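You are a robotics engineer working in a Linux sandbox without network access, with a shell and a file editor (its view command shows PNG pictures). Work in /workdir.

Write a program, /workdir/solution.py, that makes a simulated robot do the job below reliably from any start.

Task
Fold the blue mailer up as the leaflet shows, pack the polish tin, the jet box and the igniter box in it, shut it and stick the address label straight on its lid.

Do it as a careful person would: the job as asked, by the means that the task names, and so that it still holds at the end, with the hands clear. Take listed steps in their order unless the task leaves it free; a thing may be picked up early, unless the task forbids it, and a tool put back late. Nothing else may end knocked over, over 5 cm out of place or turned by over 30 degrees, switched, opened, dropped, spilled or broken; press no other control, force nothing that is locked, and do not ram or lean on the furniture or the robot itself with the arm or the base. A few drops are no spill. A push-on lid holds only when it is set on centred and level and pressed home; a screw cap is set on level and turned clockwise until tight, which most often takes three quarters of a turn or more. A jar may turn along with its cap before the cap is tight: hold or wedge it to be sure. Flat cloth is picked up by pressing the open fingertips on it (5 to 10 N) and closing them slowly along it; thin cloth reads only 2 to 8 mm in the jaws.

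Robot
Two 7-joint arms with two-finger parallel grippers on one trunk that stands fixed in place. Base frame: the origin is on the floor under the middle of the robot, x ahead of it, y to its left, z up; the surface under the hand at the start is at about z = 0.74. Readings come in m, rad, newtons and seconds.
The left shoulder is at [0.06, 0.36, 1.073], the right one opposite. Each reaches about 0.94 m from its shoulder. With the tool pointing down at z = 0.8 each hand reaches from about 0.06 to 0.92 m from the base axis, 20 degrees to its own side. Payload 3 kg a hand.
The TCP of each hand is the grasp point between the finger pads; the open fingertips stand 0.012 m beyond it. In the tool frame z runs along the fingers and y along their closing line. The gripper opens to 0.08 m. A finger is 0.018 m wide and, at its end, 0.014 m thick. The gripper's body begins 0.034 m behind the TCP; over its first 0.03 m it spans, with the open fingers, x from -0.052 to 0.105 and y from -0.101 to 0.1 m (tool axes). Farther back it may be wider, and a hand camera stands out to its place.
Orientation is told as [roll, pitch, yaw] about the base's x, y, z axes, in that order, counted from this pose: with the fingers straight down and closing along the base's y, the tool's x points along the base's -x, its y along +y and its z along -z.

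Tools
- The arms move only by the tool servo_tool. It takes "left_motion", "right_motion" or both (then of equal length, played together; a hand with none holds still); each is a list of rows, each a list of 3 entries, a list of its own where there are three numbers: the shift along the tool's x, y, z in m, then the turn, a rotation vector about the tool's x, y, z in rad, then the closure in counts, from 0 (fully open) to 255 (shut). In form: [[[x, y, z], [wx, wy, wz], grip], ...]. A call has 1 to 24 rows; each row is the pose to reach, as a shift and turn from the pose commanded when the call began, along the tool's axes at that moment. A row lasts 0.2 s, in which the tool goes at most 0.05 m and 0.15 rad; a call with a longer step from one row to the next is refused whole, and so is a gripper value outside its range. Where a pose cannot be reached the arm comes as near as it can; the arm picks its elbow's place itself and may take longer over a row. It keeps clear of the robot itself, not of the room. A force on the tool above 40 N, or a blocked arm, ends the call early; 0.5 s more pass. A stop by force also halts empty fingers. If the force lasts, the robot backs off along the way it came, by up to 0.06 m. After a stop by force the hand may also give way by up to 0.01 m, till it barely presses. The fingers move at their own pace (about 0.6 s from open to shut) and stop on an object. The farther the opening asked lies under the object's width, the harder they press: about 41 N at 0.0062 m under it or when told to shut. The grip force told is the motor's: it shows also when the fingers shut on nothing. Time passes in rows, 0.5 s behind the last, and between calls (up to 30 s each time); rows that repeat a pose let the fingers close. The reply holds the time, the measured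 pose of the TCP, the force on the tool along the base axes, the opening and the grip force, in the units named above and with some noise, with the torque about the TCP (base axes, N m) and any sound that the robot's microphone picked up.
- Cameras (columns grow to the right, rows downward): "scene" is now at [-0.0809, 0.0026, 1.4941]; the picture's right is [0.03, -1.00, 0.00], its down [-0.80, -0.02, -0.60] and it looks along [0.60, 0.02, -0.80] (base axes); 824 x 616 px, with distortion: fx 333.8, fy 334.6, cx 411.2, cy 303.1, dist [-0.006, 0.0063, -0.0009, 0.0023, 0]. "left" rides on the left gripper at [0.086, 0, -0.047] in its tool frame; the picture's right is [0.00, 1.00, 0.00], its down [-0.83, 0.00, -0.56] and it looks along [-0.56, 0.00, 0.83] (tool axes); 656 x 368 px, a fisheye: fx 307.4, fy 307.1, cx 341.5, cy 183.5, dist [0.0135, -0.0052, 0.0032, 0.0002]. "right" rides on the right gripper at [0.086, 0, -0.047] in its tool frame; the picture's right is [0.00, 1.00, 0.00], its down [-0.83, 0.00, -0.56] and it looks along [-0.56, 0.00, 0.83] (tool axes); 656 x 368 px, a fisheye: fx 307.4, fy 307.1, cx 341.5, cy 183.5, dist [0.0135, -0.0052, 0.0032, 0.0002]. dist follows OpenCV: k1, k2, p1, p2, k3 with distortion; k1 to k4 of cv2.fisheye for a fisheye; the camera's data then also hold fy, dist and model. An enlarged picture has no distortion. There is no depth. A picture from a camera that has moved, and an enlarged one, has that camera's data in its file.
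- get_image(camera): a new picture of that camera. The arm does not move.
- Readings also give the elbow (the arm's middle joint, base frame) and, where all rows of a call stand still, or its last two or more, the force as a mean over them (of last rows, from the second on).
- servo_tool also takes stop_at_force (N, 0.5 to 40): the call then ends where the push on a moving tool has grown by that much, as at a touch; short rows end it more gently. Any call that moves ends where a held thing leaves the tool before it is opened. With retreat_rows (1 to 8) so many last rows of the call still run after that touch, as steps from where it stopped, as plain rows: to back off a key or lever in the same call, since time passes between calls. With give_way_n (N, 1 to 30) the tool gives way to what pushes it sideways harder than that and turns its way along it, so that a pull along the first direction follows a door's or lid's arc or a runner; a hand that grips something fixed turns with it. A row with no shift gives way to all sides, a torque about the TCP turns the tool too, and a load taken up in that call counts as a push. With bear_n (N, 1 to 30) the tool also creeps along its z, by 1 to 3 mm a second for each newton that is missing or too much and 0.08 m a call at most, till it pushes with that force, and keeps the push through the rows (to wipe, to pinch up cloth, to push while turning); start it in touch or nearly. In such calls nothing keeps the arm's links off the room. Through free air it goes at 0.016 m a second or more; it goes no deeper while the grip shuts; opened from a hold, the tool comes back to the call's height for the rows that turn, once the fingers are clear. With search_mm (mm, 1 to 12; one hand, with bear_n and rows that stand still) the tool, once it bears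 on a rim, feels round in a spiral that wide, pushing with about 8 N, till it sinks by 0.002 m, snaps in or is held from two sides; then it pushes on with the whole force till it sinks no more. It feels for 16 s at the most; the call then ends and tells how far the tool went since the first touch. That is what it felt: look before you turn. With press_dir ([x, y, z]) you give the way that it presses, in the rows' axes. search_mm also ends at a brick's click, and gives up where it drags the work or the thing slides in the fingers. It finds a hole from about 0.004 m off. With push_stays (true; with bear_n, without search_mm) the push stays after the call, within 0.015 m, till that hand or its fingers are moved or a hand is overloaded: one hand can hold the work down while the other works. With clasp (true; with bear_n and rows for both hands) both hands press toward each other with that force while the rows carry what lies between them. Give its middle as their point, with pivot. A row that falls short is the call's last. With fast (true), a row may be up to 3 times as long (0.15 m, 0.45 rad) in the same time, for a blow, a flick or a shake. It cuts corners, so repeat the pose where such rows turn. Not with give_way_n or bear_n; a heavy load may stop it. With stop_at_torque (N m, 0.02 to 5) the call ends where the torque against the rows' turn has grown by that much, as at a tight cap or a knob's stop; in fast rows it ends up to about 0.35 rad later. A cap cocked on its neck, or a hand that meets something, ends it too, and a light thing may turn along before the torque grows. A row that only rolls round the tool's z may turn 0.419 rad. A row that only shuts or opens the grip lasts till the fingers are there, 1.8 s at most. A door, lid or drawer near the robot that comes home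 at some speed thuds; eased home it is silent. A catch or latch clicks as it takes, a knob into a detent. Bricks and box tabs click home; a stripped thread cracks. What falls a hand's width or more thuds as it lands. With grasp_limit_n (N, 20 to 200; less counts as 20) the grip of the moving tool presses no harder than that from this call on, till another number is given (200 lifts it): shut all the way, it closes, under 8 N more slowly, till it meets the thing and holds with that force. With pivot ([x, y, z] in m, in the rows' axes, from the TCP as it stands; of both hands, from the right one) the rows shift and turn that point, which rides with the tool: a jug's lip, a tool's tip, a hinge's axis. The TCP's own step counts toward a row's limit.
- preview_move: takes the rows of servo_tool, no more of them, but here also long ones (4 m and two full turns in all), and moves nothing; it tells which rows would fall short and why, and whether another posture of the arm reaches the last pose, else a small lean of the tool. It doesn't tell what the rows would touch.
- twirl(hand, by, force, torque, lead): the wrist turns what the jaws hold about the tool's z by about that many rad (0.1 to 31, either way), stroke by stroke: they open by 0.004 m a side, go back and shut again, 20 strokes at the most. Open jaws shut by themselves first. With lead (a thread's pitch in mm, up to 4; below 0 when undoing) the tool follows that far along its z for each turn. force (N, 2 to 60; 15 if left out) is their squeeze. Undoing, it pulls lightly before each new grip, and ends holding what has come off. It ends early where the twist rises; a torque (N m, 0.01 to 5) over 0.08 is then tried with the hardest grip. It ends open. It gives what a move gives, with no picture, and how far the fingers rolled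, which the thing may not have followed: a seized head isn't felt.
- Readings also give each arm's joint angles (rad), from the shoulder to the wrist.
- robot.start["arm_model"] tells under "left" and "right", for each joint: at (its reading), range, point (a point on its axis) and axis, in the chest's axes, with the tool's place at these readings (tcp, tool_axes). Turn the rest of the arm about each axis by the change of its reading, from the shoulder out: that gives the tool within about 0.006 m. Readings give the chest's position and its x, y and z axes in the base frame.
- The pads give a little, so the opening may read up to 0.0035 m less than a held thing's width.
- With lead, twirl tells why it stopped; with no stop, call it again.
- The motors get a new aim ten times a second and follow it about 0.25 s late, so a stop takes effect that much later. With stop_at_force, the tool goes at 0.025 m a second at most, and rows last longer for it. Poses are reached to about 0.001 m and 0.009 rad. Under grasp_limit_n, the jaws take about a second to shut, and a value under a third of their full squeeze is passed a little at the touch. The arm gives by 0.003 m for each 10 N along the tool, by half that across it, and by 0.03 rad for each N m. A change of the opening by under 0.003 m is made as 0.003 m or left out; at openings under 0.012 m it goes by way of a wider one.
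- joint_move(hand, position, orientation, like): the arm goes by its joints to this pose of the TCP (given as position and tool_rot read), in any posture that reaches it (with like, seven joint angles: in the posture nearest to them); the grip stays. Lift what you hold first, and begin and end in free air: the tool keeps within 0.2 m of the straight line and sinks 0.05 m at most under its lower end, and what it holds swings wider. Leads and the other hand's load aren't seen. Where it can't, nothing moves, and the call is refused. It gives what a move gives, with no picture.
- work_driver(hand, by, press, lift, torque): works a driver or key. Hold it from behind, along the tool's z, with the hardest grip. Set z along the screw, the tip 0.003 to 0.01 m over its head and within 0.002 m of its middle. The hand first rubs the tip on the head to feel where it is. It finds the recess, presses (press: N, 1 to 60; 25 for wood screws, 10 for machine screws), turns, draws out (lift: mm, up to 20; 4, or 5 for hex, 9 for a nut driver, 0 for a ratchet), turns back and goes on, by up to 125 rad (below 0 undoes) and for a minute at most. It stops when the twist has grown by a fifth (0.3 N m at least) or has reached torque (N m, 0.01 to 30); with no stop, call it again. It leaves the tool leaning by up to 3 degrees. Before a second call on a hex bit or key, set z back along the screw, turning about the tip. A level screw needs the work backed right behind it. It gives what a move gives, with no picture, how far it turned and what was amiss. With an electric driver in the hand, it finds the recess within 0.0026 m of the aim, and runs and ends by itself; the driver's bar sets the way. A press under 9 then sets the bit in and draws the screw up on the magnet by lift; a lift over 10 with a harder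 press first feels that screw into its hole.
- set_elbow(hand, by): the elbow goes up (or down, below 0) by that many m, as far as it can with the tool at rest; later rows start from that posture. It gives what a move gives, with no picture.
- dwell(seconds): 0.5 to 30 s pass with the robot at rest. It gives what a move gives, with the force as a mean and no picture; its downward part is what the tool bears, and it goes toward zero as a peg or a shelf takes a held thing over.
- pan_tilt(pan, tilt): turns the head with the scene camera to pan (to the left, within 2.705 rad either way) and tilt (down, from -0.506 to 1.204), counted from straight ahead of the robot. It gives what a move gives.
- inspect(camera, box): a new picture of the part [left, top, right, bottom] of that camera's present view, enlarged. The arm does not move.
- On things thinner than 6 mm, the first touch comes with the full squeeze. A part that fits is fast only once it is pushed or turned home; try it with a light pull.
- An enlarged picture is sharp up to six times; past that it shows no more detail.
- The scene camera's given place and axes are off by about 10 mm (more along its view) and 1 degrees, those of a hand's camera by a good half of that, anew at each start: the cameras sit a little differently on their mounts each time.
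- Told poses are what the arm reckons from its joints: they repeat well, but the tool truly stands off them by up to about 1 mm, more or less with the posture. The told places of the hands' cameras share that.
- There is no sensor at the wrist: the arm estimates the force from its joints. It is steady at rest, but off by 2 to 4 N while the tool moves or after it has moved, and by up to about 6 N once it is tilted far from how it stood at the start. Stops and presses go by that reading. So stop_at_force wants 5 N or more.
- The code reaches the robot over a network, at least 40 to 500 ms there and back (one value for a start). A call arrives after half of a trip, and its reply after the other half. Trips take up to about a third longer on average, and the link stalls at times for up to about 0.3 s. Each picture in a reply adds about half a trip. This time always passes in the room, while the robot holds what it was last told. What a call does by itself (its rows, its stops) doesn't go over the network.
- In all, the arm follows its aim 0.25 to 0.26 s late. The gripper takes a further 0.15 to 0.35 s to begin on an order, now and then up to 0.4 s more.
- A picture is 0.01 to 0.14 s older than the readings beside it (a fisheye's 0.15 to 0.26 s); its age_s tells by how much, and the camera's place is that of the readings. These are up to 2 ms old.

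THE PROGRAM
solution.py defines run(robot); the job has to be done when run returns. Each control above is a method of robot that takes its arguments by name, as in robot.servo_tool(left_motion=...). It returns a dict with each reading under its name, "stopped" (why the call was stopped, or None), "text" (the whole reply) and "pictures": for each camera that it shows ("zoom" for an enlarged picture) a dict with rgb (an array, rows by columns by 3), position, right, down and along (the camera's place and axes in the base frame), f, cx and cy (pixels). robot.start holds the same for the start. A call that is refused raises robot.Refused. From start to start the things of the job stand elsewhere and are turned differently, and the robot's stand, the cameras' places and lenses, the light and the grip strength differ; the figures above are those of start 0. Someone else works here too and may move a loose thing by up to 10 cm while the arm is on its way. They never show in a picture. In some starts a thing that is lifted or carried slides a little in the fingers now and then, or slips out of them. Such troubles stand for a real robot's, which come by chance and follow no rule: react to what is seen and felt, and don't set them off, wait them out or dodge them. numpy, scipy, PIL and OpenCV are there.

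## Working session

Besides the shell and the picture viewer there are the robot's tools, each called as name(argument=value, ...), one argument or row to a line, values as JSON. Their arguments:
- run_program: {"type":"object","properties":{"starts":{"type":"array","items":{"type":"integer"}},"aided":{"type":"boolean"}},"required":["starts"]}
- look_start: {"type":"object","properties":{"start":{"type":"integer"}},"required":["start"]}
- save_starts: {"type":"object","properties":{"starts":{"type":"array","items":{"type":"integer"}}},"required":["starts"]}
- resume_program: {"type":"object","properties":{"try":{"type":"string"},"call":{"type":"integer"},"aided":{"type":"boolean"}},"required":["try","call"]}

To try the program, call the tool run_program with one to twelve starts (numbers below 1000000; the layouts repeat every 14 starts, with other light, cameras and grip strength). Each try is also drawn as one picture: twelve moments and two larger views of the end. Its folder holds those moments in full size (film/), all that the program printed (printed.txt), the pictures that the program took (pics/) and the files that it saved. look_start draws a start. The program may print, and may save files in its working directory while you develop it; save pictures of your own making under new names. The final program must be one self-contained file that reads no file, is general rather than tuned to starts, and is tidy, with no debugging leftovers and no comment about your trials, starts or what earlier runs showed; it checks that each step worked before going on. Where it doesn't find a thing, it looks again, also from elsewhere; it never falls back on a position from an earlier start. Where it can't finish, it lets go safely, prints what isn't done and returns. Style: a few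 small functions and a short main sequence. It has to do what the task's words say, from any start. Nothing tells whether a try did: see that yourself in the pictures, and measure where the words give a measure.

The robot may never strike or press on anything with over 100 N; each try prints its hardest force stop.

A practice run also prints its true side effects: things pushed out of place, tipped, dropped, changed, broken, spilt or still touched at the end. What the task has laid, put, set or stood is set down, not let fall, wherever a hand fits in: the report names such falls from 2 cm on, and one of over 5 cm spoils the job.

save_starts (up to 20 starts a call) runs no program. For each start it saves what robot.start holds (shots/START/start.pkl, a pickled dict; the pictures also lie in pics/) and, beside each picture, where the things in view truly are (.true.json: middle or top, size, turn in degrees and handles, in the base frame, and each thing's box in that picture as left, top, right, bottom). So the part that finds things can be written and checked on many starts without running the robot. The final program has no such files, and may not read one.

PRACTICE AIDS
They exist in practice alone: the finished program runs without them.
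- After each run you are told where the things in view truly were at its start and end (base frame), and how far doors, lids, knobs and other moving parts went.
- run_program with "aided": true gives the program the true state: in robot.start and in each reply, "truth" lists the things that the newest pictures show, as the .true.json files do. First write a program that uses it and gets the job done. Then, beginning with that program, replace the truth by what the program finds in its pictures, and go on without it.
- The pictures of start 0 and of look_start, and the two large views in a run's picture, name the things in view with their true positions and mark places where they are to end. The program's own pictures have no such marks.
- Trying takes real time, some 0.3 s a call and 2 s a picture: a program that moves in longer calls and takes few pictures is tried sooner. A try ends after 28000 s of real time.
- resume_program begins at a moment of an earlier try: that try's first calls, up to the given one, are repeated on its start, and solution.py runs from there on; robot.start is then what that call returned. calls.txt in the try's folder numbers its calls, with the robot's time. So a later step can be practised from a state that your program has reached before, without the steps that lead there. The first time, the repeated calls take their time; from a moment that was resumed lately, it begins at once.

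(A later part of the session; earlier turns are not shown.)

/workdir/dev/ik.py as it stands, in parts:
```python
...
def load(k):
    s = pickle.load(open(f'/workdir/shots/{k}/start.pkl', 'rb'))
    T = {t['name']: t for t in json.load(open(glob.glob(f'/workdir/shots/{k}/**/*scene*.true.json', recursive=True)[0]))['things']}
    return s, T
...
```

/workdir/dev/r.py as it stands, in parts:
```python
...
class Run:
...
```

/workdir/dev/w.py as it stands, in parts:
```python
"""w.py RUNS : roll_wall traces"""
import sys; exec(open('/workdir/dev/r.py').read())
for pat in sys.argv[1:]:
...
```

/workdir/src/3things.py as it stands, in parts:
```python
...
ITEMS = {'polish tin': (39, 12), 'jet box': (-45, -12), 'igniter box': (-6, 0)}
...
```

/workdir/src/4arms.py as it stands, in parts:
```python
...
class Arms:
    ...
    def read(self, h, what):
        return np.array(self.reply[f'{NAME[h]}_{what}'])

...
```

run_program(
  starts=[29,30,31,32,33,34],
  aided=true,
)

```text
start 29: the program ran to its end; ended at 705 s after 374 calls; force stops 0; side effects: none; picture: runs/115_start29/film.png
truly, at the start (base frame, m): blue mailer middle [0.515, -0.117, 0.741], turned -92.0 degrees; polish tin middle [0.501, 0.329, 0.757], turned -176.0 degrees; blue mailer inside top [0.519, -0.117, 0.743], turned -92.0 degrees; jet box middle [0.485, 0.219, 0.757], turned 97.0 degrees; igniter box middle [0.568, 0.267, 0.757], turned -100.0 degrees; address label middle [0.614, -0.428, 0.815], turned -126.0 degrees; spares board middle [0.576, 0.266, 0.744], turned -96.0 degrees; blue mailer left inner wall middle [0.521, 0.082, 0.741], turned to 0.0 degrees (shut 90.0, open 0.0); blue mailer left wall top middle [0.52, 0.048, 0.741], turned to 0.0 degrees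 (shut 90.0, open 0.0); blue mailer left outer wall middle [0.519, 0.013, 0.741], turned to 0.0 degrees (shut 90.0, open 0.0); blue mailer right back ear middle [0.603, -0.242, 0.741], turned to 0.0 degrees (shut 90.0, open 0.0); blue mailer back wall middle [0.608, -0.12, 0.741], turned to -0.0 degrees (shut 90.0, open 0.0); blue mailer right outer wall middle [0.511, -0.247, 0.741], turned to 0.0 degrees (shut 90.0, open 0.0); blue mailer left back ear middle [0.61, 0.003, 0.741], turned to 0.0 degrees (shut 90.0, open 0.0); blue mailer left front ear middle [0.427, 0.008, 0.741], turned to -0.0 degrees (shut 90.0, open 0.0); blue mailer right wall top middle [0.51, -0.282, 0.741], turned to 0.0 degrees (shut 90.0, open 0.0)
truly, at the end (base frame, m): blue mailer middle [0.498, 0.002, 0.741], turned -88.0 degrees; polish tin middle [0.497, 0.045, 0.751], turned -145.0 degrees; blue mailer inside top [0.502, 0.002, 0.743], turned -88.0 degrees; jet box middle [0.495, -0.045, 0.751], turned -178.0 degrees; igniter box middle [0.5, -0.003, 0.751], turned 1.0 degrees; address label middle [0.502, -0.018, 0.804], turned -89.0 degrees; label feeder middle [0.643, -0.449, 0.777], turned -126.0 degrees; spares board middle [0.576, 0.266, 0.744], turned -96.0 degrees; blue mailer left wall top middle [0.495, 0.097, 0.805], turned to 87.5 degrees (shut 90.0, open 0.0); blue mailer right wall top middle [0.5, -0.093, 0.805], turned to 88.2 degrees (shut 90.0, open 0.0); blue mailer left outer wall middle [0.495, 0.101, 0.773], turned to 89.6 degrees (shut 90.0, open 0.0); blue mailer left front ear middle [0.461, 0.096, 0.772], turned to 89.5 degrees (shut 90.0, open 0.0); blue mailer right front ear middle [0.466, -0.094, 0.772], turned to 89.5 degrees (shut 90.0, open 0.0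); blue mailer right outer wall middle [0.5, -0.096, 0.773], turned to 89.6 degrees (shut 90.0, open 0.0); blue mailer left inner wall middle [0.495, 0.094, 0.774], turned to 91.8 degrees (shut 90.0, open 0.0); blue mailer left lid wing middle [0.496, 0.087, 0.779], turned to 95.4 degrees (shut 90.0, open 0.0)
truly, parts that move: blue mailer left inner wall turns from 90 (shut) to 0 (open) degrees: 0 at the start, 0 to 109.7 on the way, 91.8 at the end; blue mailer left wall top turns from 90 (shut) to 0 (open) degrees: 0 at the start, -0.5 to 92.8 on the way, 87.5 at the end; blue mailer left outer wall turns from 90 (shut) to 0 (open) degrees: 0 at the start, -0.1 to 90.1 on the way, 89.6 at the end; blue mailer right back ear turns from 90 (shut) to 0 (open) degrees: 0 at the start, 0 to 171.1 on the way, 89.6 at the end; blue mailer back wall turns from 90 (shut) to 0 (open) degrees: -0 at the start, -0 to 91.2 on the way, 90.7 at the end; blue mailer right outer wall turns from 90 (shut) to 0 (open) degrees: 0 at the start, 0 to 90.4 on the way, 89.6 at the end; blue mailer left back ear turns from 90 (shut) to 0 (open) degrees: 0 at the start, 0 to 171.1 on the way, 89.5 at the end; blue mailer left front ear turns from 90 (shut) to 0 (open) degrees: -0 at the start, -32.2 to 168.4 on the way, 89.5 at the end

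 #0@0 (516 -117 -2)  #1@18   FW33; #2@37 (499 -54 1)  FW50 BW27; #3@63   BW61; #4@77   BW44 RBE91; #5@92   BW44 LBE92;
 #6@107   LFE-13 RFE-13 FW85; #7@121   FW86 LFE90; #8@136   FW85 RFE92; #9@150   BW90; #10@179 (491 1 2) ;   BW90; #11@215
 #12@216  ; #13@239  ; #14@261  ; #15@282 #16@283  ; #17@300  ;
 #18@327 label [ 100. -433.   77.] -37.3 err [0.4 1.1 1.8] 0.6  ; label [  2. -19.  68.] -0.3 err [-0.7  1.6  4. ] 0.4The mailer is folded, packed, shut and labelled.

start 30: the program ran to its end; ended at 756 s after 375 calls; force stops 0; side effects: none; picture: runs/115_start30/film.png
truly, at the start (base frame, m): blue mailer middle [0.477, -0.055, 0.741], turned -94.0 degrees; polish tin middle [0.433, 0.24, 0.757], turned 110.0 degrees; blue mailer inside top [0.481, -0.056, 0.743], turned -94.0 degrees; jet box middle [0.423, 0.324, 0.757], turned 46.0 degrees; igniter box middle [0.515, 0.28, 0.757], turned -92.0 degrees; address label middle [0.531, -0.451, 0.815], turned -61.0 degrees; blue mailer right back ear middle [0.56, -0.184, 0.741], turned to 0.0 degrees (shut 90.0, open 0.0); blue mailer right lid wing middle [0.655, -0.178, 0.741], turned to 0.0 degrees (shut 90.0, open 0.0); blue mailer right wall top middle [0.466, -0.22, 0.741], turned to 0.0 degrees (shut 90.0, open 0.0); blue mailer right outer wall middle [0.468, -0.185, 0.741], turned to 0.0 degrees (shut 90.0, open 0.0); blue mailer right inner wall middle [0.464, -0.254, 0.741], turned to 0.0 degrees (shut 90.0, open 0.0); label feeder middle [0.562, -0.434, 0.777], turned -61.0 degrees; blue mailer back wall middle [0.57, -0.062, 0.741], turned to -0.0 degrees (shut 90.0, open 0.0); blue mailer lid middle [0.661, -0.068, 0.741], turned to -0.0 degrees (shut 90.0, open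 0.0); blue mailer right front ear middle [0.377, -0.171, 0.741], turned to -0.0 degrees (shut 90.0, open 0.0); blue mailer tuck flap middle [0.749, -0.074, 0.741], turned to -0.0 degrees (shut 90.0, open 0.0)
truly, at the end (base frame, m): blue mailer middle [0.497, 0.004, 0.741], turned -88.0 degrees; polish tin middle [0.493, 0.046, 0.751], turned 142.0 degrees; blue mailer inside top [0.501, 0.004, 0.743], turned -88.0 degrees; jet box middle [0.494, -0.046, 0.751], turned -177.0 degrees; igniter box middle [0.494, -0.002, 0.751], turned 2.0 degrees; address label middle [0.498, -0.017, 0.804], turned -88.0 degrees; label feeder middle [0.562, -0.434, 0.777], turned -61.0 degrees; spares board middle [0.523, 0.281, 0.744], turned -88.0 degrees; blue mailer left wall top middle [0.494, 0.099, 0.805], turned to 87.2 degrees (shut 90.0, open 0.0); blue mailer right wall top middle [0.501, -0.092, 0.805], turned to 89.3 degrees (shut 90.0, open 0.0); blue mailer left outer wall middle [0.494, 0.102, 0.773], turned to 89.6 degrees (shut 90.0, open 0.0); blue mailer left front ear middle [0.459, 0.097, 0.772], turned to 89.5 degrees (shut 90.0, open 0.0); blue mailer left inner wall middle [0.494, 0.095, 0.774], turned to 92.1 degrees (shut 90.0, open 0.0); blue mailer right front ear middle [0.466, -0.093, 0.772], turned to 89.5 degrees (shut 90.0, open 0.0); blue mailer right outer wall middle [0.501, -0.095, 0.773], turned to 89.6 degrees (shut 90.0, open 0.0); blue mailer left lid wing middle [0.495, 0.088, 0.779], turned to 96.4 degrees (shut 90.0, open 0.0)
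truly, parts that move: blue mailer right back ear turns from 90 (shut) to 0 (open) degrees: 0 at the start, -0.1 to 171.8 on the way, 89.6 at the end; blue mailer right lid wing turns from 90 (shut) to 0 (open) degrees: 0 at the start, 0 to 172 on the way, 103.1 at the end; blue mailer right wall top turns from 90 (shut) to 0 (open) degrees: 0 at the start, -0.9 to 98.2 on the way, 89.3 at the end; blue mailer right outer wall turns from 90 (shut) to 0 (open) degrees: 0 at the start, 0 to 90.3 on the way, 89.6 at the end; blue mailer right inner wall turns from 90 (shut) to 0 (open) degrees: 0 at the start, 0 to 103.5 on the way, 90 at the end; blue mailer back wall turns from 90 (shut) to 0 (open) degrees: -0 at the start, -0 to 91.2 on the way, 90.7 at the end; blue mailer lid turns from 90 (shut) to 0 (open) degrees: -0 at the start, -0.8 to 91.5 on the way, 91.5 at the end; blue mailer right front ear turns from 90 (shut) to 0 (open) degrees: -0 at the start, -36.1 to 169.4 on the way, 89.5 at the end

 #0@0 (477 -56 -4)  #1@18   FW32; #2@37 (495 -31 2)  FW51 BW27; #3@63   BW62; #4@77   BW44 RBE92; #5@92   BW44 LBE91;
 #6@107   LFE-14 RFE-15 FW86; #7@121   FW85 LFE93; #8@136   FW84 RFE92; #9@150   BW90; #10@181 (492 1 2) ;   BW90; #11@216
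 #12@217  ; #13@240  ; #14@262  ; #15@283 #16@284  ; #17@301  ;
 #18@328 label [  17. -455.   76.] 27.0 err [ 0.1  0.1 -0. ] -0.0  ; label [ -1. -20.  67.] 0.3 err [-0.3 -0.   2.2] 0.4The mailer is folded, packed, shut and labelled.

start 31: the program ran to its end; ended at 633 s after 378 calls; force stops 2, the hardest at 40 N; side effects: none; picture: runs/115_start31/film.png
truly, at the start (base frame, m): blue mailer middle [0.466, -0.048, 0.741], turned -91.0 degrees; polish tin middle [0.626, 0.303, 0.757], turned -100.0 degrees; blue mailer inside top [0.47, -0.049, 0.743], turned -91.0 degrees; jet box middle [0.435, 0.309, 0.757], turned 17.0 degrees; igniter box middle [0.547, 0.316, 0.757], turned -104.0 degrees; address label middle [0.534, -0.364, 0.815], turned -124.0 degrees; blue mailer right lid wing middle [0.649, -0.162, 0.741], turned to 0.0 degrees (shut 90.0, open 0.0); blue mailer right back ear middle [0.555, -0.173, 0.741], turned to 0.0 degrees (shut 90.0, open 0.0); blue mailer lid middle [0.65, -0.052, 0.741], turned to -0.0 degrees (shut 90.0, open 0.0); blue mailer back wall middle [0.559, -0.05, 0.741], turned to -0.0 degrees (shut 90.0, open 0.0); spares board middle [0.555, 0.315, 0.744], turned -100.0 degrees; blue mailer tuck flap middle [0.738, -0.053, 0.741], turned to -0.0 degrees (shut 90.0, open 0.0); blue mailer right outer wall middle [0.463, -0.178, 0.741], turned to 0.0 degrees (shut 90.0, open 0.0); blue mailer right wall top middle [0.463, -0.213, 0.741], turned to 0.0 degrees (shut 90.0, open 0.0); blue mailer left lid wing middle [0.653, 0.059, 0.741], turned to 0.0 degrees (shut 90.0, open 0.0); blue mailer right inner wall middle [0.462, -0.248, 0.741], turned to 0.0 degrees (shut 90.0, open 0.0)
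truly, at the end (base frame, m): blue mailer middle [0.495, -0.018, 0.741], turned -87.0 degrees; polish tin middle [0.494, 0.027, 0.751], turned -65.0 degrees; blue mailer inside top [0.499, -0.017, 0.743], turned -87.0 degrees; jet box middle [0.483, 0.137, 0.748], turned 3.0 degrees; igniter box middle [0.547, 0.316, 0.757], turned -104.0 degrees; address label middle [0.534, -0.364, 0.815], turned -124.0 degrees; label feeder middle [0.563, -0.384, 0.777], turned -124.0 degrees; spares board middle [0.555, 0.315, 0.744], turned -100.0 degrees; blue mailer right lid wing middle [0.563, -0.124, 0.865], turned to 0.5 degrees (shut 90.0, open 0.0); blue mailer left lid wing middle [0.55, 0.096, 0.865], turned to 0.1 degrees (shut 90.0, open 0.0); blue mailer right wall top middle [0.5, -0.113, 0.805], turned to 88.9 degrees (shut 90.0, open 0.0); blue mailer right outer wall middle [0.501, -0.116, 0.773], turned to 89.6 degrees (shut 90.0, open 0.0); blue mailer right inner wall middle [0.5, -0.109, 0.774], turned to 90.4 degrees (shut 90.0, open 0.0); blue mailer tuck flap middle [0.557, -0.014, 0.952], turned to -0.3 degrees (shut 90.0, open 0.0); blue mailer left wall top middle [0.49, 0.077, 0.805], turned to 89.6 degrees (shut 90.0, open 0.0); blue mailer right back ear middle [0.534, -0.111, 0.772], turned to 89.5 degrees (shut 90.0, open 0.0)
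truly, parts that move: blue mailer right lid wing turns from 90 (shut) to 0 (open) degrees: 0 at the start, 0 to 0.6 on the way, 0.5 at the end; blue mailer right back ear turns from 90 (shut) to 0 (open) degrees: 0 at the start, -0.2 to 170.9 on the way, 89.5 at the end; blue mailer lid turns from 90 (shut) to 0 (open) degrees: -0 at the start, -0.3 to 8.8 on the way, -0.2 at the end; blue mailer back wall turns from 90 (shut) to 0 (open) degrees: -0 at the start, -0 to 90.1 on the way, 90 at the end; blue mailer tuck flap turns from 90 (shut) to 0 (open) degrees: -0 at the start, -1 to 2.4 on the way, -0.3 at the end; blue mailer right outer wall turns from 90 (shut) to 0 (open) degrees: 0 at the start, 0 to 90.4 on the way, 89.6 at the end; blue mailer right wall top turns from 90 (shut) to 0 (open) degrees: 0 at the start, -0.9 to 98.9 on the way, 88.9 at the end; blue mailer left lid wing turns from 90 (shut) to 0 (open) degrees: 0 at the start, 0 to 0.1 on the way, 0.1 at the end

 #0@0 (465 -49 -1)  #1@18   FW33; #2@38 (491 3 3)  FW51 BW27; #3@64   BW61; #4@78   BW44 RBE89; #5@93   BW44 LBE89;
 #6@108   LFE-13 RFE-13 FW86; #7@122   FW86 LFE91; #8@137   FW85 RFE94; #9@151   BW90; #10@181 (486 27 -1) ;   BW90; #11@219 (493 -0 3) ;
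 #12@232Trouble: the polish tin slipped out
  ;  ; #13@278  ;Trouble: the jet box is not in the mailer
  ;  STOP 314 ['pick:899', 'pack:910'] row 4 (left hand): the force on th
Trouble: stopped in row 4 (left hand): the force on the tool passed its limit at 40 N (the readings are from after the stop); the commanded pose is now the measured one
  ;  STOP 332 ['pick:899', 'pack:910'] row 4 (left hand): the force on th
Trouble: stopped in row 4 (left hand): the force on the tool passed its limit at 40 N (the readings are from after the stop); the commanded pose is now the measured one
 (495 -11 3) ;  STOP 350 ['pick:900', 'pack:910'] row 6 (left hand): the force on th
Trouble: the jet box is not in the jaws
 (495 -18 3) ;  STOP 369 ['pick:900', 'pack:910'] row 5 (left hand): the force on th
Trouble: the jet box is not in the jaws
Not done: pack the jet box, pack the igniter box, set the mailer clear of the label feeder, fold the left wing in, shut the lid, stick the label on

start 32: the program ran to its end; ended at 747 s after 391 calls; force stops 0; side effects: none; picture: runs/115_start32/film.png
truly, at the start (base frame, m): blue mailer middle [0.522, 0.085, 0.742], turned -100.0 degrees; polish tin middle [0.49, 0.332, 0.754], turned -135.0 degrees; blue mailer inside top [0.526, 0.084, 0.743], turned -100.0 degrees; jet box middle [0.473, 0.443, 0.757], turned -179.0 degrees; igniter box middle [0.573, 0.413, 0.757], turned -99.0 degrees; address label middle [0.587, -0.231, 0.815], turned -127.0 degrees; spares board middle [0.581, 0.413, 0.744], turned -95.0 degrees; label feeder middle [0.615, -0.252, 0.777], turned -127.0 degrees; blue mailer right lid wing middle [0.686, -0.055, 0.742], turned to 0.0 degrees (shut 90.0, open 0.0); blue mailer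 right back ear middle [0.591, -0.051, 0.742], turned to -0.0 degrees (shut 90.0, open 0.0); blue mailer left inner wall middle [0.555, 0.281, 0.741], turned to 0.0 degrees (shut 90.0, open 0.0); blue mailer left wall top middle [0.549, 0.247, 0.742], turned to -0.0 degrees (shut 90.0, open 0.0); blue mailer right wall top middle [0.494, -0.078, 0.742], turned to 0.0 degrees (shut 90.0, open 0.0); blue mailer right inner wall middle [0.488, -0.112, 0.742], turned to 0.0 degrees (shut 90.0, open 0.0); blue mailer right outer wall middle [0.5, -0.043, 0.742], turned to 0.0 degrees (shut 90.0, open 0.0); blue mailer lid middle [0.704, 0.054, 0.742], turned to 0.0 degrees (shut 90.0, open 0.0)
truly, at the end (base frame, m): blue mailer middle [0.498, 0.086, 0.741], turned -88.0 degrees; polish tin middle [0.495, 0.126, 0.751], turned -158.0 degrees; blue mailer inside top [0.502, 0.086, 0.743], turned -88.0 degrees; jet box middle [0.497, 0.037, 0.751], turned -178.0 degrees; igniter box middle [0.494, 0.078, 0.751], turned 2.0 degrees; address label middle [0.491, 0.065, 0.804], turned -88.0 degrees; blue mailer left wall top middle [0.493, 0.181, 0.805], turned to 88.8 degrees (shut 90.0, open 0.0); spares board middle [0.58, 0.412, 0.744], turned -95.0 degrees; blue mailer left outer wall middle [0.493, 0.184, 0.773], turned to 89.6 degrees (shut 90.0, open 0.0); label feeder middle [0.615, -0.252, 0.777], turned -127.0 degrees; blue mailer left front ear middle [0.459, 0.179, 0.772], turned to 89.5 degrees (shut 90.0, open 0.0); blue mailer left lid wing middle [0.495, 0.171, 0.779], turned to 94.7 degrees (shut 90.0, open 0.0); blue mailer left inner wall middle [0.494, 0.177, 0.774], turned to 90.6 degrees (shut 90.0, open 0.0); blue mailer lid middle [0.498, 0.086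, 0.802], turned to 91.5 degrees (shut 90.0, open 0.0); blue mailer front wall middle [0.436, 0.083, 0.773], turned to 89.4 degrees (shut 90.0, open 0.0); blue mailer tuck flap middle [0.439, 0.083, 0.772], turned to 88.1 degrees (shut 90.0, open 0.0)
truly, parts that move: blue mailer right lid wing turns from 90 (shut) to 0 (open) degrees: 0 at the start, 0 to 172 on the way, 103.1 at the end; blue mailer right back ear turns from 90 (shut) to 0 (open) degrees: -0 at the start, -0.3 to 171.2 on the way, 89.6 at the end; blue mailer left inner wall turns from 90 (shut) to 0 (open) degrees: 0 at the start, -0.1 to 100.3 on the way, 90.6 at the end; blue mailer left wall top turns from 90 (shut) to 0 (open) degrees: -0 at the start, -0.6 to 98.6 on the way, 88.8 at the end; blue mailer right wall top turns from 90 (shut) to 0 (open) degrees: 0 at the start, -0.9 to 98.1 on the way, 88.3 at the end; blue mailer right inner wall turns from 90 (shut) to 0 (open) degrees: 0 at the start, 0 to 106.9 on the way, 91 at the end; blue mailer right outer wall turns from 90 (shut) to 0 (open) degrees: 0 at the start, -0.1 to 90.4 on the way, 89.6 at the end; blue mailer lid turns from 90 (shut) to 0 (open) degrees: 0 at the start, -0.7 to 91.5 on the way, 91.5 at the end

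 #0@0 (521 86 -10)  #1@18   FW32; #2@37 (479 58 0)  FW50 BW26; #3@65   BW61; #4@79   BW44 RBE89; #5@94   BW44 LBE90;
 #6@109   LFE-16 RFE-16 FW86; #7@123   FW86 LFE91; #8@139   FW85 RFE91; #9@154   BW90; #10@185   BW90; #11@209 (491 -0 2) ;
 #12@222  ; #13@245  ; #14@267  ; #15@288 (494 84 3) ; #16@301  ; #17@318  ;
 #18@344 label [  77. -319.   77.] -38.9 err [-0.5  0.9  2.2] 0.2  ; label [ -9. -21.  68.] -0.4 err [-0.7 -0.1  4.5] -0.2The mailer is folded, packed, shut and labelled.

start 33: the program ran to its end; ended at 775 s after 414 calls; force stops 0; side effects: none; picture: runs/115_start33/film.png
truly, at the start (base frame, m): blue mailer middle [0.423, 0.025, 0.741], turned -96.0 degrees; polish tin middle [0.56, 0.352, 0.757], turned -97.0 degrees; blue mailer inside top [0.427, 0.024, 0.743], turned -96.0 degrees; jet box middle [0.377, 0.367, 0.757], turned 27.0 degrees; igniter box middle [0.481, 0.362, 0.757], turned -101.0 degrees; address label middle [0.508, -0.302, 0.815], turned -103.0 degrees; spares board middle [0.489, 0.361, 0.744], turned -97.0 degrees; blue mailer left inner wall middle [0.445, 0.223, 0.741], turned to 0.0 degrees (shut 90.0, open 0.0); blue mailer right outer wall middle [0.408, -0.104, 0.741], turned to 0.0 degrees (shut 90.0, open 0.0); blue mailer left wall top middle [0.441, 0.189, 0.741], turned to 0.0 degrees (shut 90.0, open 0.0); blue mailer right wall top middle [0.404, -0.139, 0.741], turned to 0.0 degrees (shut 90.0, open 0.0); blue mailer right front ear middle [0.318, -0.087, 0.741], turned to -0.0 degrees (shut 90.0, open 0.0); blue mailer right back ear middle [0.5, -0.107, 0.741], turned to 0.0 degrees (shut 90.0, open 0.0); blue mailer front wall middle [0.331, 0.035, 0.741], turned to 0.0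 degrees (shut 90.0, open 0.0); blue mailer right inner wall middle [0.401, -0.173, 0.741], turned to 0.0 degrees (shut 90.0, open 0.0); blue mailer back wall middle [0.515, 0.014, 0.741], turned to -0.0 degrees (shut 90.0, open 0.0)
truly, at the end (base frame, m): blue mailer middle [0.491, 0.002, 0.741], turned -89.0 degrees; polish tin middle [0.491, 0.041, 0.751], turned -68.0 degrees; blue mailer inside top [0.495, 0.002, 0.743], turned -89.0 degrees; jet box middle [0.492, -0.046, 0.751], turned 1.0 degrees; igniter box middle [0.491, -0.005, 0.751], turned 1.0 degrees; address label middle [0.495, -0.02, 0.804], turned -89.0 degrees; label feeder middle [0.542, -0.31, 0.777], turned -103.0 degrees; spares board middle [0.489, 0.361, 0.744], turned -97.0 degrees; blue mailer left wall top middle [0.489, 0.097, 0.805], turned to 87.8 degrees (shut 90.0, open 0.0); blue mailer right wall top middle [0.494, -0.093, 0.805], turned to 88.8 degrees (shut 90.0, open 0.0); blue mailer left outer wall middle [0.489, 0.1, 0.773], turned to 89.6 degrees (shut 90.0, open 0.0); blue mailer left front ear middle [0.455, 0.096, 0.772], turned to 89.5 degrees (shut 90.0, open 0.0); blue mailer right outer wall middle [0.494, -0.097, 0.773], turned to 89.6 degrees (shut 90.0, open 0.0); blue mailer right front ear middle [0.46, -0.094, 0.772], turned to 89.5 degrees (shut 90.0, open 0.0); blue mailer left inner wall middle [0.489, 0.093, 0.774], turned to 91.6 degrees (shut 90.0, open 0.0); blue mailer left lid wing middle [0.49, 0.086, 0.779], turned to 96.7 degrees (shut 90.0, open 0.0)
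truly, parts that move: blue mailer left inner wall turns from 90 (shut) to 0 (open) degrees: 0 at the start, 0 to 109.5 on the way, 91.6 at the end; blue mailer right outer wall turns from 90 (shut) to 0 (open) degrees: 0 at the start, 0 to 90.4 on the way, 89.6 at the end; blue mailer left wall top turns from 90 (shut) to 0 (open) degrees: 0 at the start, -0.6 to 98.6 on the way, 87.8 at the end; blue mailer right wall top turns from 90 (shut) to 0 (open) degrees: 0 at the start, -1 to 98.2 on the way, 88.8 at the end; blue mailer right front ear turns from 90 (shut) to 0 (open) degrees: -0 at the start, -41.4 to 169 on the way, 89.5 at the end; blue mailer right back ear turns from 90 (shut) to 0 (open) degrees: 0 at the start, -0.2 to 172 on the way, 89.6 at the end; blue mailer front wall turns from 90 (shut) to 0 (open) degrees: 0 at the start, 0 to 152 on the way, 89.4 at the end; blue mailer right inner wall turns from 90 (shut) to 0 (open) degrees: 0 at the start, 0 to 110.2 on the way, 90.6 at the end

 #0@0 (423 23 -6)  #1@19   FW33; #2@38 (472 45 -5)  FW51 BW26; #3@64   BW62; #4@78   BW43 RBE91; #5@93   BW44 LBE94;
 #6@108   LFE-17 RFE-17 FW87; force 31 at 116 overfold_front:711
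 #7@122   FW86 LFE91; #8@138   FW86 RFE91; #9@153   BW90; #10@186 (476 9 -6) ;   BW90; #11@223 (491 -0 2) ;
 #12@236  STOP 245 ['pick:900', 'pack:910'] row 6 (left hand): the force on th
Trouble: the polish tin is not in the jaws
  ;  ; #13@279  ; #14@300  ; #15@321 #16@322  ; #17@339  ;
 #18@367 label [   6. -303.   76.] -14.2 err [-0.1  0.2  1.3] 0.5  ; label [  2. -20.  67.] -0.3 err [-0.4  0.3  2.6] 0.2The mailer is folded, packed, shut and labelled.

start 34: the program ran to its end; ended at 731 s after 376 calls; force stops 0; side effects: none; picture: runs/115_start34/film.png
truly, at the start (base frame, m): blue mailer middle [0.565, 0.017, 0.741], turned -89.0 degrees; polish tin middle [0.521, 0.289, 0.748], turned -174.0 degrees; blue mailer inside top [0.569, 0.017, 0.743], turned -89.0 degrees; jet box middle [0.571, 0.414, 0.757], turned 56.0 degrees; igniter box middle [0.651, 0.38, 0.757], turned -105.0 degrees; address label middle [0.644, -0.388, 0.815], turned -70.0 degrees; blue mailer right outer wall middle [0.567, -0.113, 0.741], turned to 0.0 degrees (shut 90.0, open 0.0); blue mailer right wall top middle [0.567, -0.148, 0.741], turned to 0.0 degrees (shut 90.0, open 0.0); blue mailer right back ear middle [0.659, -0.105, 0.741], turned to 0.0 degrees (shut 90.0, open 0.0); blue mailer left inner wall middle [0.563, 0.216, 0.741], turned to 0.0 degrees (shut 90.0, open 0.0); spares board middle [0.659, 0.378, 0.744], turned -101.0 degrees; blue mailer right inner wall middle [0.568, -0.183, 0.741], turned to 0.0 degrees (shut 90.0, open 0.0); blue mailer right front ear middle [0.475, -0.107, 0.741], turned to -0.0 degrees (shut 90.0, open 0.0); blue mailer left wall top middle [0.563, 0.181, 0.741], turned to 0.0 degrees (shut 90.0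, open 0.0); blue mailer back wall middle [0.659, 0.018, 0.741], turned to -0.0 degrees (shut 90.0, open 0.0); blue mailer right lid wing middle [0.752, -0.092, 0.741], turned to 0.0 degrees (shut 90.0, open 0.0)
truly, at the end (base frame, m): blue mailer middle [0.505, -0.003, 0.741], turned -89.0 degrees; polish tin middle [0.505, 0.041, 0.751], turned -144.0 degrees; blue mailer inside top [0.509, -0.003, 0.743], turned -89.0 degrees; jet box middle [0.505, -0.047, 0.751], turned -179.0 degrees; igniter box middle [0.507, -0.005, 0.751], turned 1.0 degrees; address label middle [0.507, -0.022, 0.804], turned -89.0 degrees; label feeder middle [0.677, -0.376, 0.777], turned -70.0 degrees; spares board middle [0.658, 0.377, 0.744], turned -100.0 degrees; blue mailer right wall top middle [0.506, -0.098, 0.805], turned to 88.4 degrees (shut 90.0, open 0.0); blue mailer left wall top middle [0.504, 0.092, 0.805], turned to 84.8 degrees (shut 90.0, open 0.0); blue mailer right front ear middle [0.472, -0.099, 0.772], turned to 89.5 degrees (shut 90.0, open 0.0); blue mailer right outer wall middle [0.506, -0.102, 0.773], turned to 89.6 degrees (shut 90.0, open 0.0); blue mailer left outer wall middle [0.504, 0.096, 0.773], turned to 89.6 degrees (shut 90.0, open 0.0); blue mailer right inner wall middle [0.506, -0.094, 0.774], turned to 90.9 degrees (shut 90.0, open 0.0); blue mailer left front ear middle [0.47, 0.092, 0.772], turned to 89.5 degrees (shut 90.0, open 0.0); blue mailer right lid wing middle [0.507, -0.085, 0.779], turned to 103.2 degrees (shut 90.0, open 0.0)
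truly, parts that move: blue mailer right outer wall turns from 90 (shut) to 0 (open) degrees: 0 at the start, -0.1 to 90.3 on the way, 89.6 at the end; blue mailer right wall top turns from 90 (shut) to 0 (open) degrees: 0 at the start, -1 to 98.3 on the way, 88.4 at the end; blue mailer right back ear turns from 90 (shut) to 0 (open) degrees: 0 at the start, -0.1 to 171.3 on the way, 89.6 at the end; blue mailer left inner wall turns from 90 (shut) to 0 (open) degrees: 0 at the start, 0 to 109.1 on the way, 94.5 at the end; blue mailer right inner wall turns from 90 (shut) to 0 (open) degrees: 0 at the start, 0 to 104.8 on the way, 90.9 at the end; blue mailer right front ear turns from 90 (shut) to 0 (open) degrees: -0 at the start, -29.7 to 170 on the way, 89.5 at the end; blue mailer left wall top turns from 90 (shut) to 0 (open) degrees: 0 at the start, -0.5 to 91.7 on the way, 84.8 at the end; blue mailer back wall turns from 90 (shut) to 0 (open) degrees: -0 at the start, -0 to 91.2 on the way, 90.7 at the end

 #0@0 (565 18 1)  #1@18   FW32; #2@37 (517 -2 1)  FW51 BW26; #3@63   BW61; #4@77   BW44 RBE93; #5@92   BW44 LBE89;
 #6@107   LFE-12 RFE-12 FW85; #7@121   FW86 LFE91; #8@136   FW83 RFE91; #9@150  LWT=90/85 BW89; #10@180  LWT=90/85 BW90; #11@204 (504 -1 1) LWT=90/85;
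 #12@217  LWT=90/85; #13@240  LWT=90/85; #14@262  LWT=90/85; #15@283 #16@284  LWT=90/85; #17@301  LWT=90/85 LIW=90/94;
 #18@328 label [ 131. -387.   76.] 18.7 err [-0.2  1.9  2. ] -0.4  LWT=90/85; label [  0. -19.  67.] -0.1 err [-0.5  1.3  3.2] -0.5The mailer is folded, packed, shut and labelled.
```

```bash
cd /workdir && cat dev/c.py dev/r.py; python3 dev/c.py 115_start31 233 250;  python3 dev/c.py 115_start31 279 316; python3 dev/c.py 115_start33 237 250
```

```text
"""c.py RUN first last : calls in the mailer's frame"""
import sys; exec(open('/workdir/dev/v.py').read()); np.set_printoptions(precision=1, suppress=True, linewidth=200)
d = sorted(glob.glob('/workdir/runs/' + sys.argv[1] + '*'))[-1]; L = pickle.load(open(d + '/log.pkl', 'rb'))
for c in L['calls']:
    if (sys.argv[2].isdigit() and int(sys.argv[2]) <= c['n'] <= int(sys.argv[3]) or not sys.argv[2].isdigit() and any(sys.argv[2] in w for w in c["where"])) and c['hands'] and 'yaw' in c['box']:
        B = frame(c['box']); o = []
        for n in ('left', 'right'):
            R = Rotation.from_euler('xyz', c[n + '_tool_rot']).as_matrix() @ DOWN; F = np.array(c[n + '_force']) @ B.axes
            if n[0] in c['hands'] or np.linalg.norm(F) > 6: o.append('%s %s F%s o%.1f' % (n[0].upper() if n[0] in c['hands'] else n[0], B.into(np.array(c[n + '_position']) * 1000 + R @ TIP), F.round(), c[n + '_opening'] * 1000))
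        print(c['n'], c['where'][0], *o, *c['more'][:1] if not c['stopped'] else ['STOP'])
"""helpers for logged runs"""
import pickle, glob, json, sys, os
for f in sorted(glob.glob('/workdir/src/*.py')): exec(compile(open(f).read(), f, 'exec'))
exec(open('/workdir/dev/v.py').read().split('\n', 2)[2]); np.set_printoptions(precision=2, suppress=True, linewidth=200)
class Run:
    def __init__(s, pat):
        s.d = sorted(glob.glob('/workdir/runs/' + pat + '*'))[-1]; s.L = pickle.load(open(s.d + '/log.pkl', 'rb')); s.C = {c['n']: c for c in s.L['calls']}
        s.files = sorted(glob.glob(s.d + '/pics/*.png'), key=lambda f: int(os.path.basename(f).split('_')[0]))
        s.pc = [c['n'] for c in s.L['calls'] if c['name'] in ('get_image', 'inspect')]; s.files = s.files[-len(s.pc):]
        s.white = s.L['steps'][-1]['white']
    def view(s, n):
        f = s.files[s.pc.index(n)]; p = json.load(open(f[:-3] + 'json')); p['rgb'] = cv2.imread(f)[..., ::-1]; cam = f.split('_')[-1][:-4].replace('zoom', 'scene')
        return View(p, cam, np.array(s.white[cam]))
    def calls(s, name, kind=None): return [n for n, c in s.C.items() if any(name in w for w in c['where']) and (kind is None or c['name'] == kind)]
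    def job(s, n):
        j = Job.__new__(Job); j.state = dict(s.C[n]['box']); j.white = s.white; j.zoom = lambda *a: s.view(n); return j
237 approach:884 L [147.4 297.4 110.4] F[-1.  1. -0.] o71.8
240 pick:899 L [144.7 297.   22.2] F[ 0. -0.  1.] o71.8
241 pick:900 L [145.  297.   15.9] F[0. 0. 1.] o71.8
242 pick:903 L [145. 297.  16.] F[0. 0. 1.] o52.4
243 pick:904 L [144.4 297.6  85.1] F[ 1.  0. -0.] o39.1 STOP
244 pick:904 L [145.5 296.6  85.1] F[ 0.  1. -0.] o0.0
245 pack:911 L [ -5.  200.1  87.8] F[ 2.  2. -0.] o0.0
246 let_go:1106 R [ -61.  -386.8  307.9] F[-1. -0. -1.] o49.4
247 let_go:1107 R [ -60.8 -387.1  377.7] F[-1. -0. -2.] o49.4
248 let_go:1108 R [ -62.9 -417.6  378.8] F[-1.  0.  1.] o49.4
249 park:410 R [ -61.6 -387.4  309. ] F[-1.  1.  0.] o49.4
250 let_go:1107 L [ -5.4 200.4 157.9] F[ 1. -0.  0.] o0.0
282 approach:884 L [-42.3 314.1 111. ] F[0. 1. 1.] o58.1
285 pick:899 L [-44.1 312.4  20.9] F[-0.  0.  1.] o58.1
286 pick:900 L [-43.8 312.3  16. ] F[2. 0. 0.] o58.1
287 pick:903 L [-43.7 312.3  16.1] F[1. 0. 3.] o39.1
288 pick:904 L [-44.5 312.6  85. ] F[ 0. -1. -1.] o39.1
289 pack:911 L [ -5.7 199.5  88.4] F[-2.  0. -1.] o39.1
291 pack:914 L [-2.9 95.8 87.8] F[-0.  1. -1.] o0.0 STOP
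292 pack:914 L [ -0.2 -45.8  75.7] F[2. 1. 1.] o0.0
293 pack:919 L [ -9.9 -44.6 149.6] F[-0.  0. -2.] o80.2
295 pack:921 L [-21.3 220.3 189.7] F[-0. -1. -0.] o80.2
296 park:410 L [-24.7 391.2 307.9] F[ 1. -0. -0.] o80.2 R [ -61.1 -387.6  307.8] F[ 0.  0. -1.] o49.4
298 let_go:1106 L [-24.9 392.2 308.1] F[ 1. -1. -0.] o80.2
299 let_go:1107 L [-25.4 392.5 377.7] F[-1.  0. -2.] o80.2
300 let_go:1108 L [-23.6 422.  379.1] F[-0. -0.  0.] o80.2
301 park:410 L [-24.9 392.5 307.9] F[-2. -0. -1.] o80.2
302 let_go:1106 R [ -61.  -388.   307.6] F[-1.  2. -0.] o59.7
303 let_go:1107 R [ -61.4 -387.8  376.9] F[-1.  1. -1.] o59.7
304 let_go:1108 R [ -62.5 -417.8  378.2] F[ 1.  1. -0.] o59.7
305 park:410 R [ -61.  -388.2  307.1] F[-1.  1. -0.] o59.7
306 park:410 L [-24.9 392.2 307.5] F[-0.  1.  0.] o80.2 R [ -61.  -388.2  307.1] F[-1.  1. -0.] o59.7
311 approach:884 L [ -9.6 138.4 110.6] F[-0.  2. -0.] o58.1
314 pick:899 L [ -3.  138.   65.5] F[-2. -1.  4.] o58.1 STOP
315 let_go:1106 R [ -61.5 -388.   307.5] F[-1.  1. -0.] o69.5
316 let_go:1107 R [ -61.8 -387.5  377.6] F[-0.  1.  0.] o69.5
241 approach:884 L [ 82.6 350.7 112.1] F[1. 0. 1.] o72.1
244 pick:899 L [ 79.9 348.5  26. ] F[-1. -1.  9.] o72.5
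245 pick:900 L [ 81.1 348.6  26.1] F[-1.  1.  5.] o72.2 STOP
246 pick:902 L [ 79.7 349.4  27. ] F[-0.  0.  1.] o72.1
247 pick:903 L [ 79.9 349.4  27.3] F[-1.  0.  1.] o0.0
248 let_go:1106 R [ -54.7 -388.4  308. ] F[-1. -1. -0.] o50.2
249 let_go:1107 R [ -55.1 -388.1  378.2] F[ 1. -1.  0.] o50.2
250 let_go:1108 R [ -55.7 -418.4  379.2] F[-2.  0.  0.] o50.2
```

```bash
cd /workdir && cat > dev/t.py <<'E'
"""t.py RUN first last : item truths at pictures"""
import sys; exec(open('/workdir/dev/r.py').read()); R = Run(sys.argv[1]); last = {}
for n in R.pc:
    if int(sys.argv[2]) <= n <= int(sys.argv[3]):
        T = R.C[n]['truth'] or {}; now = {k: (*(np.array(t['centre']) * 1000).round(), round(t.get('yaw', 0)), *[round(t[q]) for q in t if 'tilt' in q or 'tip' in q]) for k, t in T.items() if k in ITEMS or k in ('blue mailer', 'spares board')}
        ch = {k: v for k, v in now.items() if k not in last or np.abs(np.subtract(v[:4], last[k][:4])).max() > 2}; last.update(ch)
        if ch: print(n, R.C[n]['where'][0], {k: [int(x) for x in v] for k, v in ch.items()})
E
python3 dev/t.py 115_start33 230 270; python3 dev/t.py 115_start31 230 380;  python3 dev/t.py 110_start27 200 300; python3 - <<'E'
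exec(open('/workdir/dev/r.py').read()); R = Run('115_start33'); print(R.C[242]['truth']['polish tin']); print([ (n, R.C[n]['where'][0]) for n in R.pc if 236<n<270])
E
```

```text
236 look:455 {'blue mailer': [490, 1, 741, -88, 0], 'polish tin': [560, 352, 757, -97, 0], 'jet box': [377, 367, 757, 27, 0], 'igniter box': [481, 362, 757, -101, 0], 'spares board': [489, 361, 744, -97, 0]}
256 look:455 {'polish tin': [530, 350, 757, -98, 0]}
269 confirm:460 {'polish tin': [479, 199, 827, -67, 0]}
232 look:455 {'blue mailer': [493, 0, 741, -87, 0], 'polish tin': [626, 303, 757, -100, 0], 'jet box': [435, 309, 757, 17, 0], 'igniter box': [547, 316, 757, -104, 0], 'spares board': [555, 315, 744, -100, 0]}
268 confirm:460 {'polish tin': [479, 200, 829, -66, 0]}
274 pack:920 {'polish tin': [492, 40, 751, -66, 0]}
290 confirm:460 {'jet box': [478, 199, 830, 3, 0]}
294 pack:920 {'jet box': [483, 137, 748, 3, 0]}
325 look:455 {'blue mailer': [493, -4, 741, -88, 0], 'polish tin': [493, 37, 751, -66, 0]}
342 look:455 {'blue mailer': [494, -10, 741, -87, 0], 'polish tin': [494, 31, 751, -65, 0]}
361 look:455 {'blue mailer': [495, -18, 741, -87, 0], 'polish tin': [494, 27, 751, -65, 0]}
202 look:455 {'blue mailer': [521, -4, 741, -90, 0], 'polish tin': [691, 408, 757, -75, 0], 'jet box': [549, 408, 757, -84, 0], 'igniter box': [613, 388, 757, -79, 0], 'spares board': [621, 390, 744, -75, 0]}
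215 look:455 {'blue mailer': [500, 2, 741, -90, 0]}
228 confirm:460 {'polish tin': [496, 202, 830, -45, 0]}
234 pack:920 {'polish tin': [500, 41, 751, -46, 0]}
269 confirm:460 {'jet box': [495, 202, 825, -1, 2]}
275 pack:920 {'jet box': [498, -46, 751, 0, 0]}
290 confirm:460 {'igniter box': [496, 202, 829, 0, 0]}
296 pack:920 {'igniter box': [502, -5, 751, 0, 0]}
{'name': 'polish tin', 'centre': [0.56, 0.352, 0.757], 'size': [0.054, 0.054, 0.017], 'yaw': -97.0, 'tilt': 0, 'foot_top_z': [0.749, 0.766]}
[(237, 'find:855'), (238, 'find:858'), (239, 'find:858'), (240, 'find:858'), (242, 'approach:885'), (243, 'approach:885'), (256, 'look:455'), (257, 'find:855'), (258, 'find:858'), (259, 'find:858'), (260, 'find:858'), (262, 'approach:885'), (263, 'approach:885'), (269, 'confirm:460')]
```

```bash
cd /workdir && python3 - <<'E'
import pickle, glob, numpy as np
seen=set()
for d in sorted(glob.glob('runs/*')):
    try: L = pickle.load(open(d+'/log.pkl','rb')); C=L['calls']; C[0]['where']
    except Exception: continue
    P=[c for c in C if any(w.startswith('pack') for w in c['where'])]
    if not P: continue
    n=sum(1 for c in P if c['name']=='servo_tool' and c['where'][0].startswith('pick') and c['left_grip_force']>10 and c['left_opening']>.02 and len(c['rows']['left_motion'])==1)
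    ev=[(c['n'],c['where'][0],round(c['t'],1),c['stopped'][11:120]) for c in P if c.get('stopped')]
    print(d[5:], n, ev)
E
grep -h -o "stopped.\{0,250\}left the tool.\{0,200\}" runs/115_start31/calls.txt | head -3; sed -n 243,244p runs/115_start31/calls.txt | cut -c1-300
```

```text
243 479.3 s servo_tool
244 480.1 s servo_toolTraceback (most recent call last):
  File "<stdin>", line 8, in <module>
  File "<stdin>", line 8, in <genexpr>
KeyError: 'rows'
```

```bash
cd /workdir && cat > dev/s.py <<'E'
import pickle, glob, numpy as np, sys
for d in sorted(glob.glob('runs/*')):
    if d[5:8] < (sys.argv + ['0'])[1]: continue
    try: L = pickle.load(open(d+'/log.pkl','rb')); C=L['calls']; C[0]['where']
    except Exception: continue
    P=[c for c in C if any(w.startswith('pack') for w in c['where'])]
    if not P: continue
    O=[round(c['left_opening']*1000) for c in P if c['name']=='servo_tool' and c['where'][0].startswith('pick') and c['left_grip_force']>10 and c['left_opening']>.02]
    ev=[(c['n'],c['where'][0],c['stopped'][11:17], c['stopped'][30:50]) for c in P if c.get('stopped')]
    print(d[5:], len(O)//2, ev)
E
python3 dev/s.py; python3 - <<'E'
exec(open('/workdir/dev/r.py').read()); R = Run('115_start31'); 
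for n in (242,243,287,288,289,290,291): print(n, R.C[n].get('t'), R.C[n].get('stopped'), R.C[n].get('left_grip_force'), R.C[n]['more'])
E
```

```text
089_start26 3 []
090_start15 4 []
090_start18 3 []
092_start15 3 []
092_start18 3 [(231, 'pick:879', 'row 3 ', 'the force on the too')]
092_start22 3 []
098_start14 3 []
098_start19 3 []
099_start21 3 [(308, 'pick:900', 'row 3 ', 'the held thing left ')]
099_start24 3 []
110_start25 3 []
110_start27 2 [(246, 'pick:900', 'row 6 ', 'the force on the too')]
110_start28 3 []
115_start29 3 []
115_start30 3 []
115_start31 2 [(243, 'pick:904', 'row 3 ', 'the held thing left '), (291, 'pack:914', 'row 4 ', 'the held thing left '), (314, 'pick:899', 'row 4 ', 'the force on the too'), (332, 'pick:899', 'row 4 ', 'the force on the too'), (350, 'pick:900', 'row 6 ', 'the force on the too'), (369, 'pick:900', 'row 5 ', 'the force on the too')]
115_start32 3 []
115_start33 3 [(245, 'pick:900', 'row 6 ', 'the force on the too')]
115_start34 3 []
242 478.1 None 25.8 []
243 479.3 stopped in row 3 (left hand): the held thing left the tool; the commanded pose is now the measured one 0.1 ['stopped in row 3 (left hand): the held thing left the tool; the commanded pose is now the measured one']
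287 529.3 None 25.9 []
288 530.5 None 26.0 []
289 531.9 None 26.3 []
290 None None None []
291 533.4 stopped in row 4 (left hand): the held thing left the tool; the commanded pose is now the measured one 17.6 ['stopped in row 4 (left hand): the held thing left the tool; the commanded pose is now the measured one']
```

```bash
cd /workdir && python3 - <<'E'
exec(open('/workdir/dev/r.py').read()); R = Run('115_start31'); S = Run('115_start29')
g = lambda R, n: cv2.imread(R.files[R.pc.index(n)])
n3 = [n for n in S.pc if S.C[n]['where'][0].startswith('pack')]
a = np.hstack([g(R, 274), g(R, 294), g(S, n3[-1])])
z = [n for n in R.pc if 306 < n < 314]; print([(n, R.C[n]['where'][0]) for n in z])
b = np.hstack([cv2.resize(g(R, n), (656, 488 if R.C[n]['name'] == 'inspect' else 488)) for n in (z[0], z[1], z[-1])])
cv2.imwrite('a.png', np.vstack([a, b]))
E
```

```text
[(307, 'look:455'), (308, 'find:855'), (309, 'find:858'), (310, 'find:858'), (312, 'approach:885'), (313, 'approach:885')]
```

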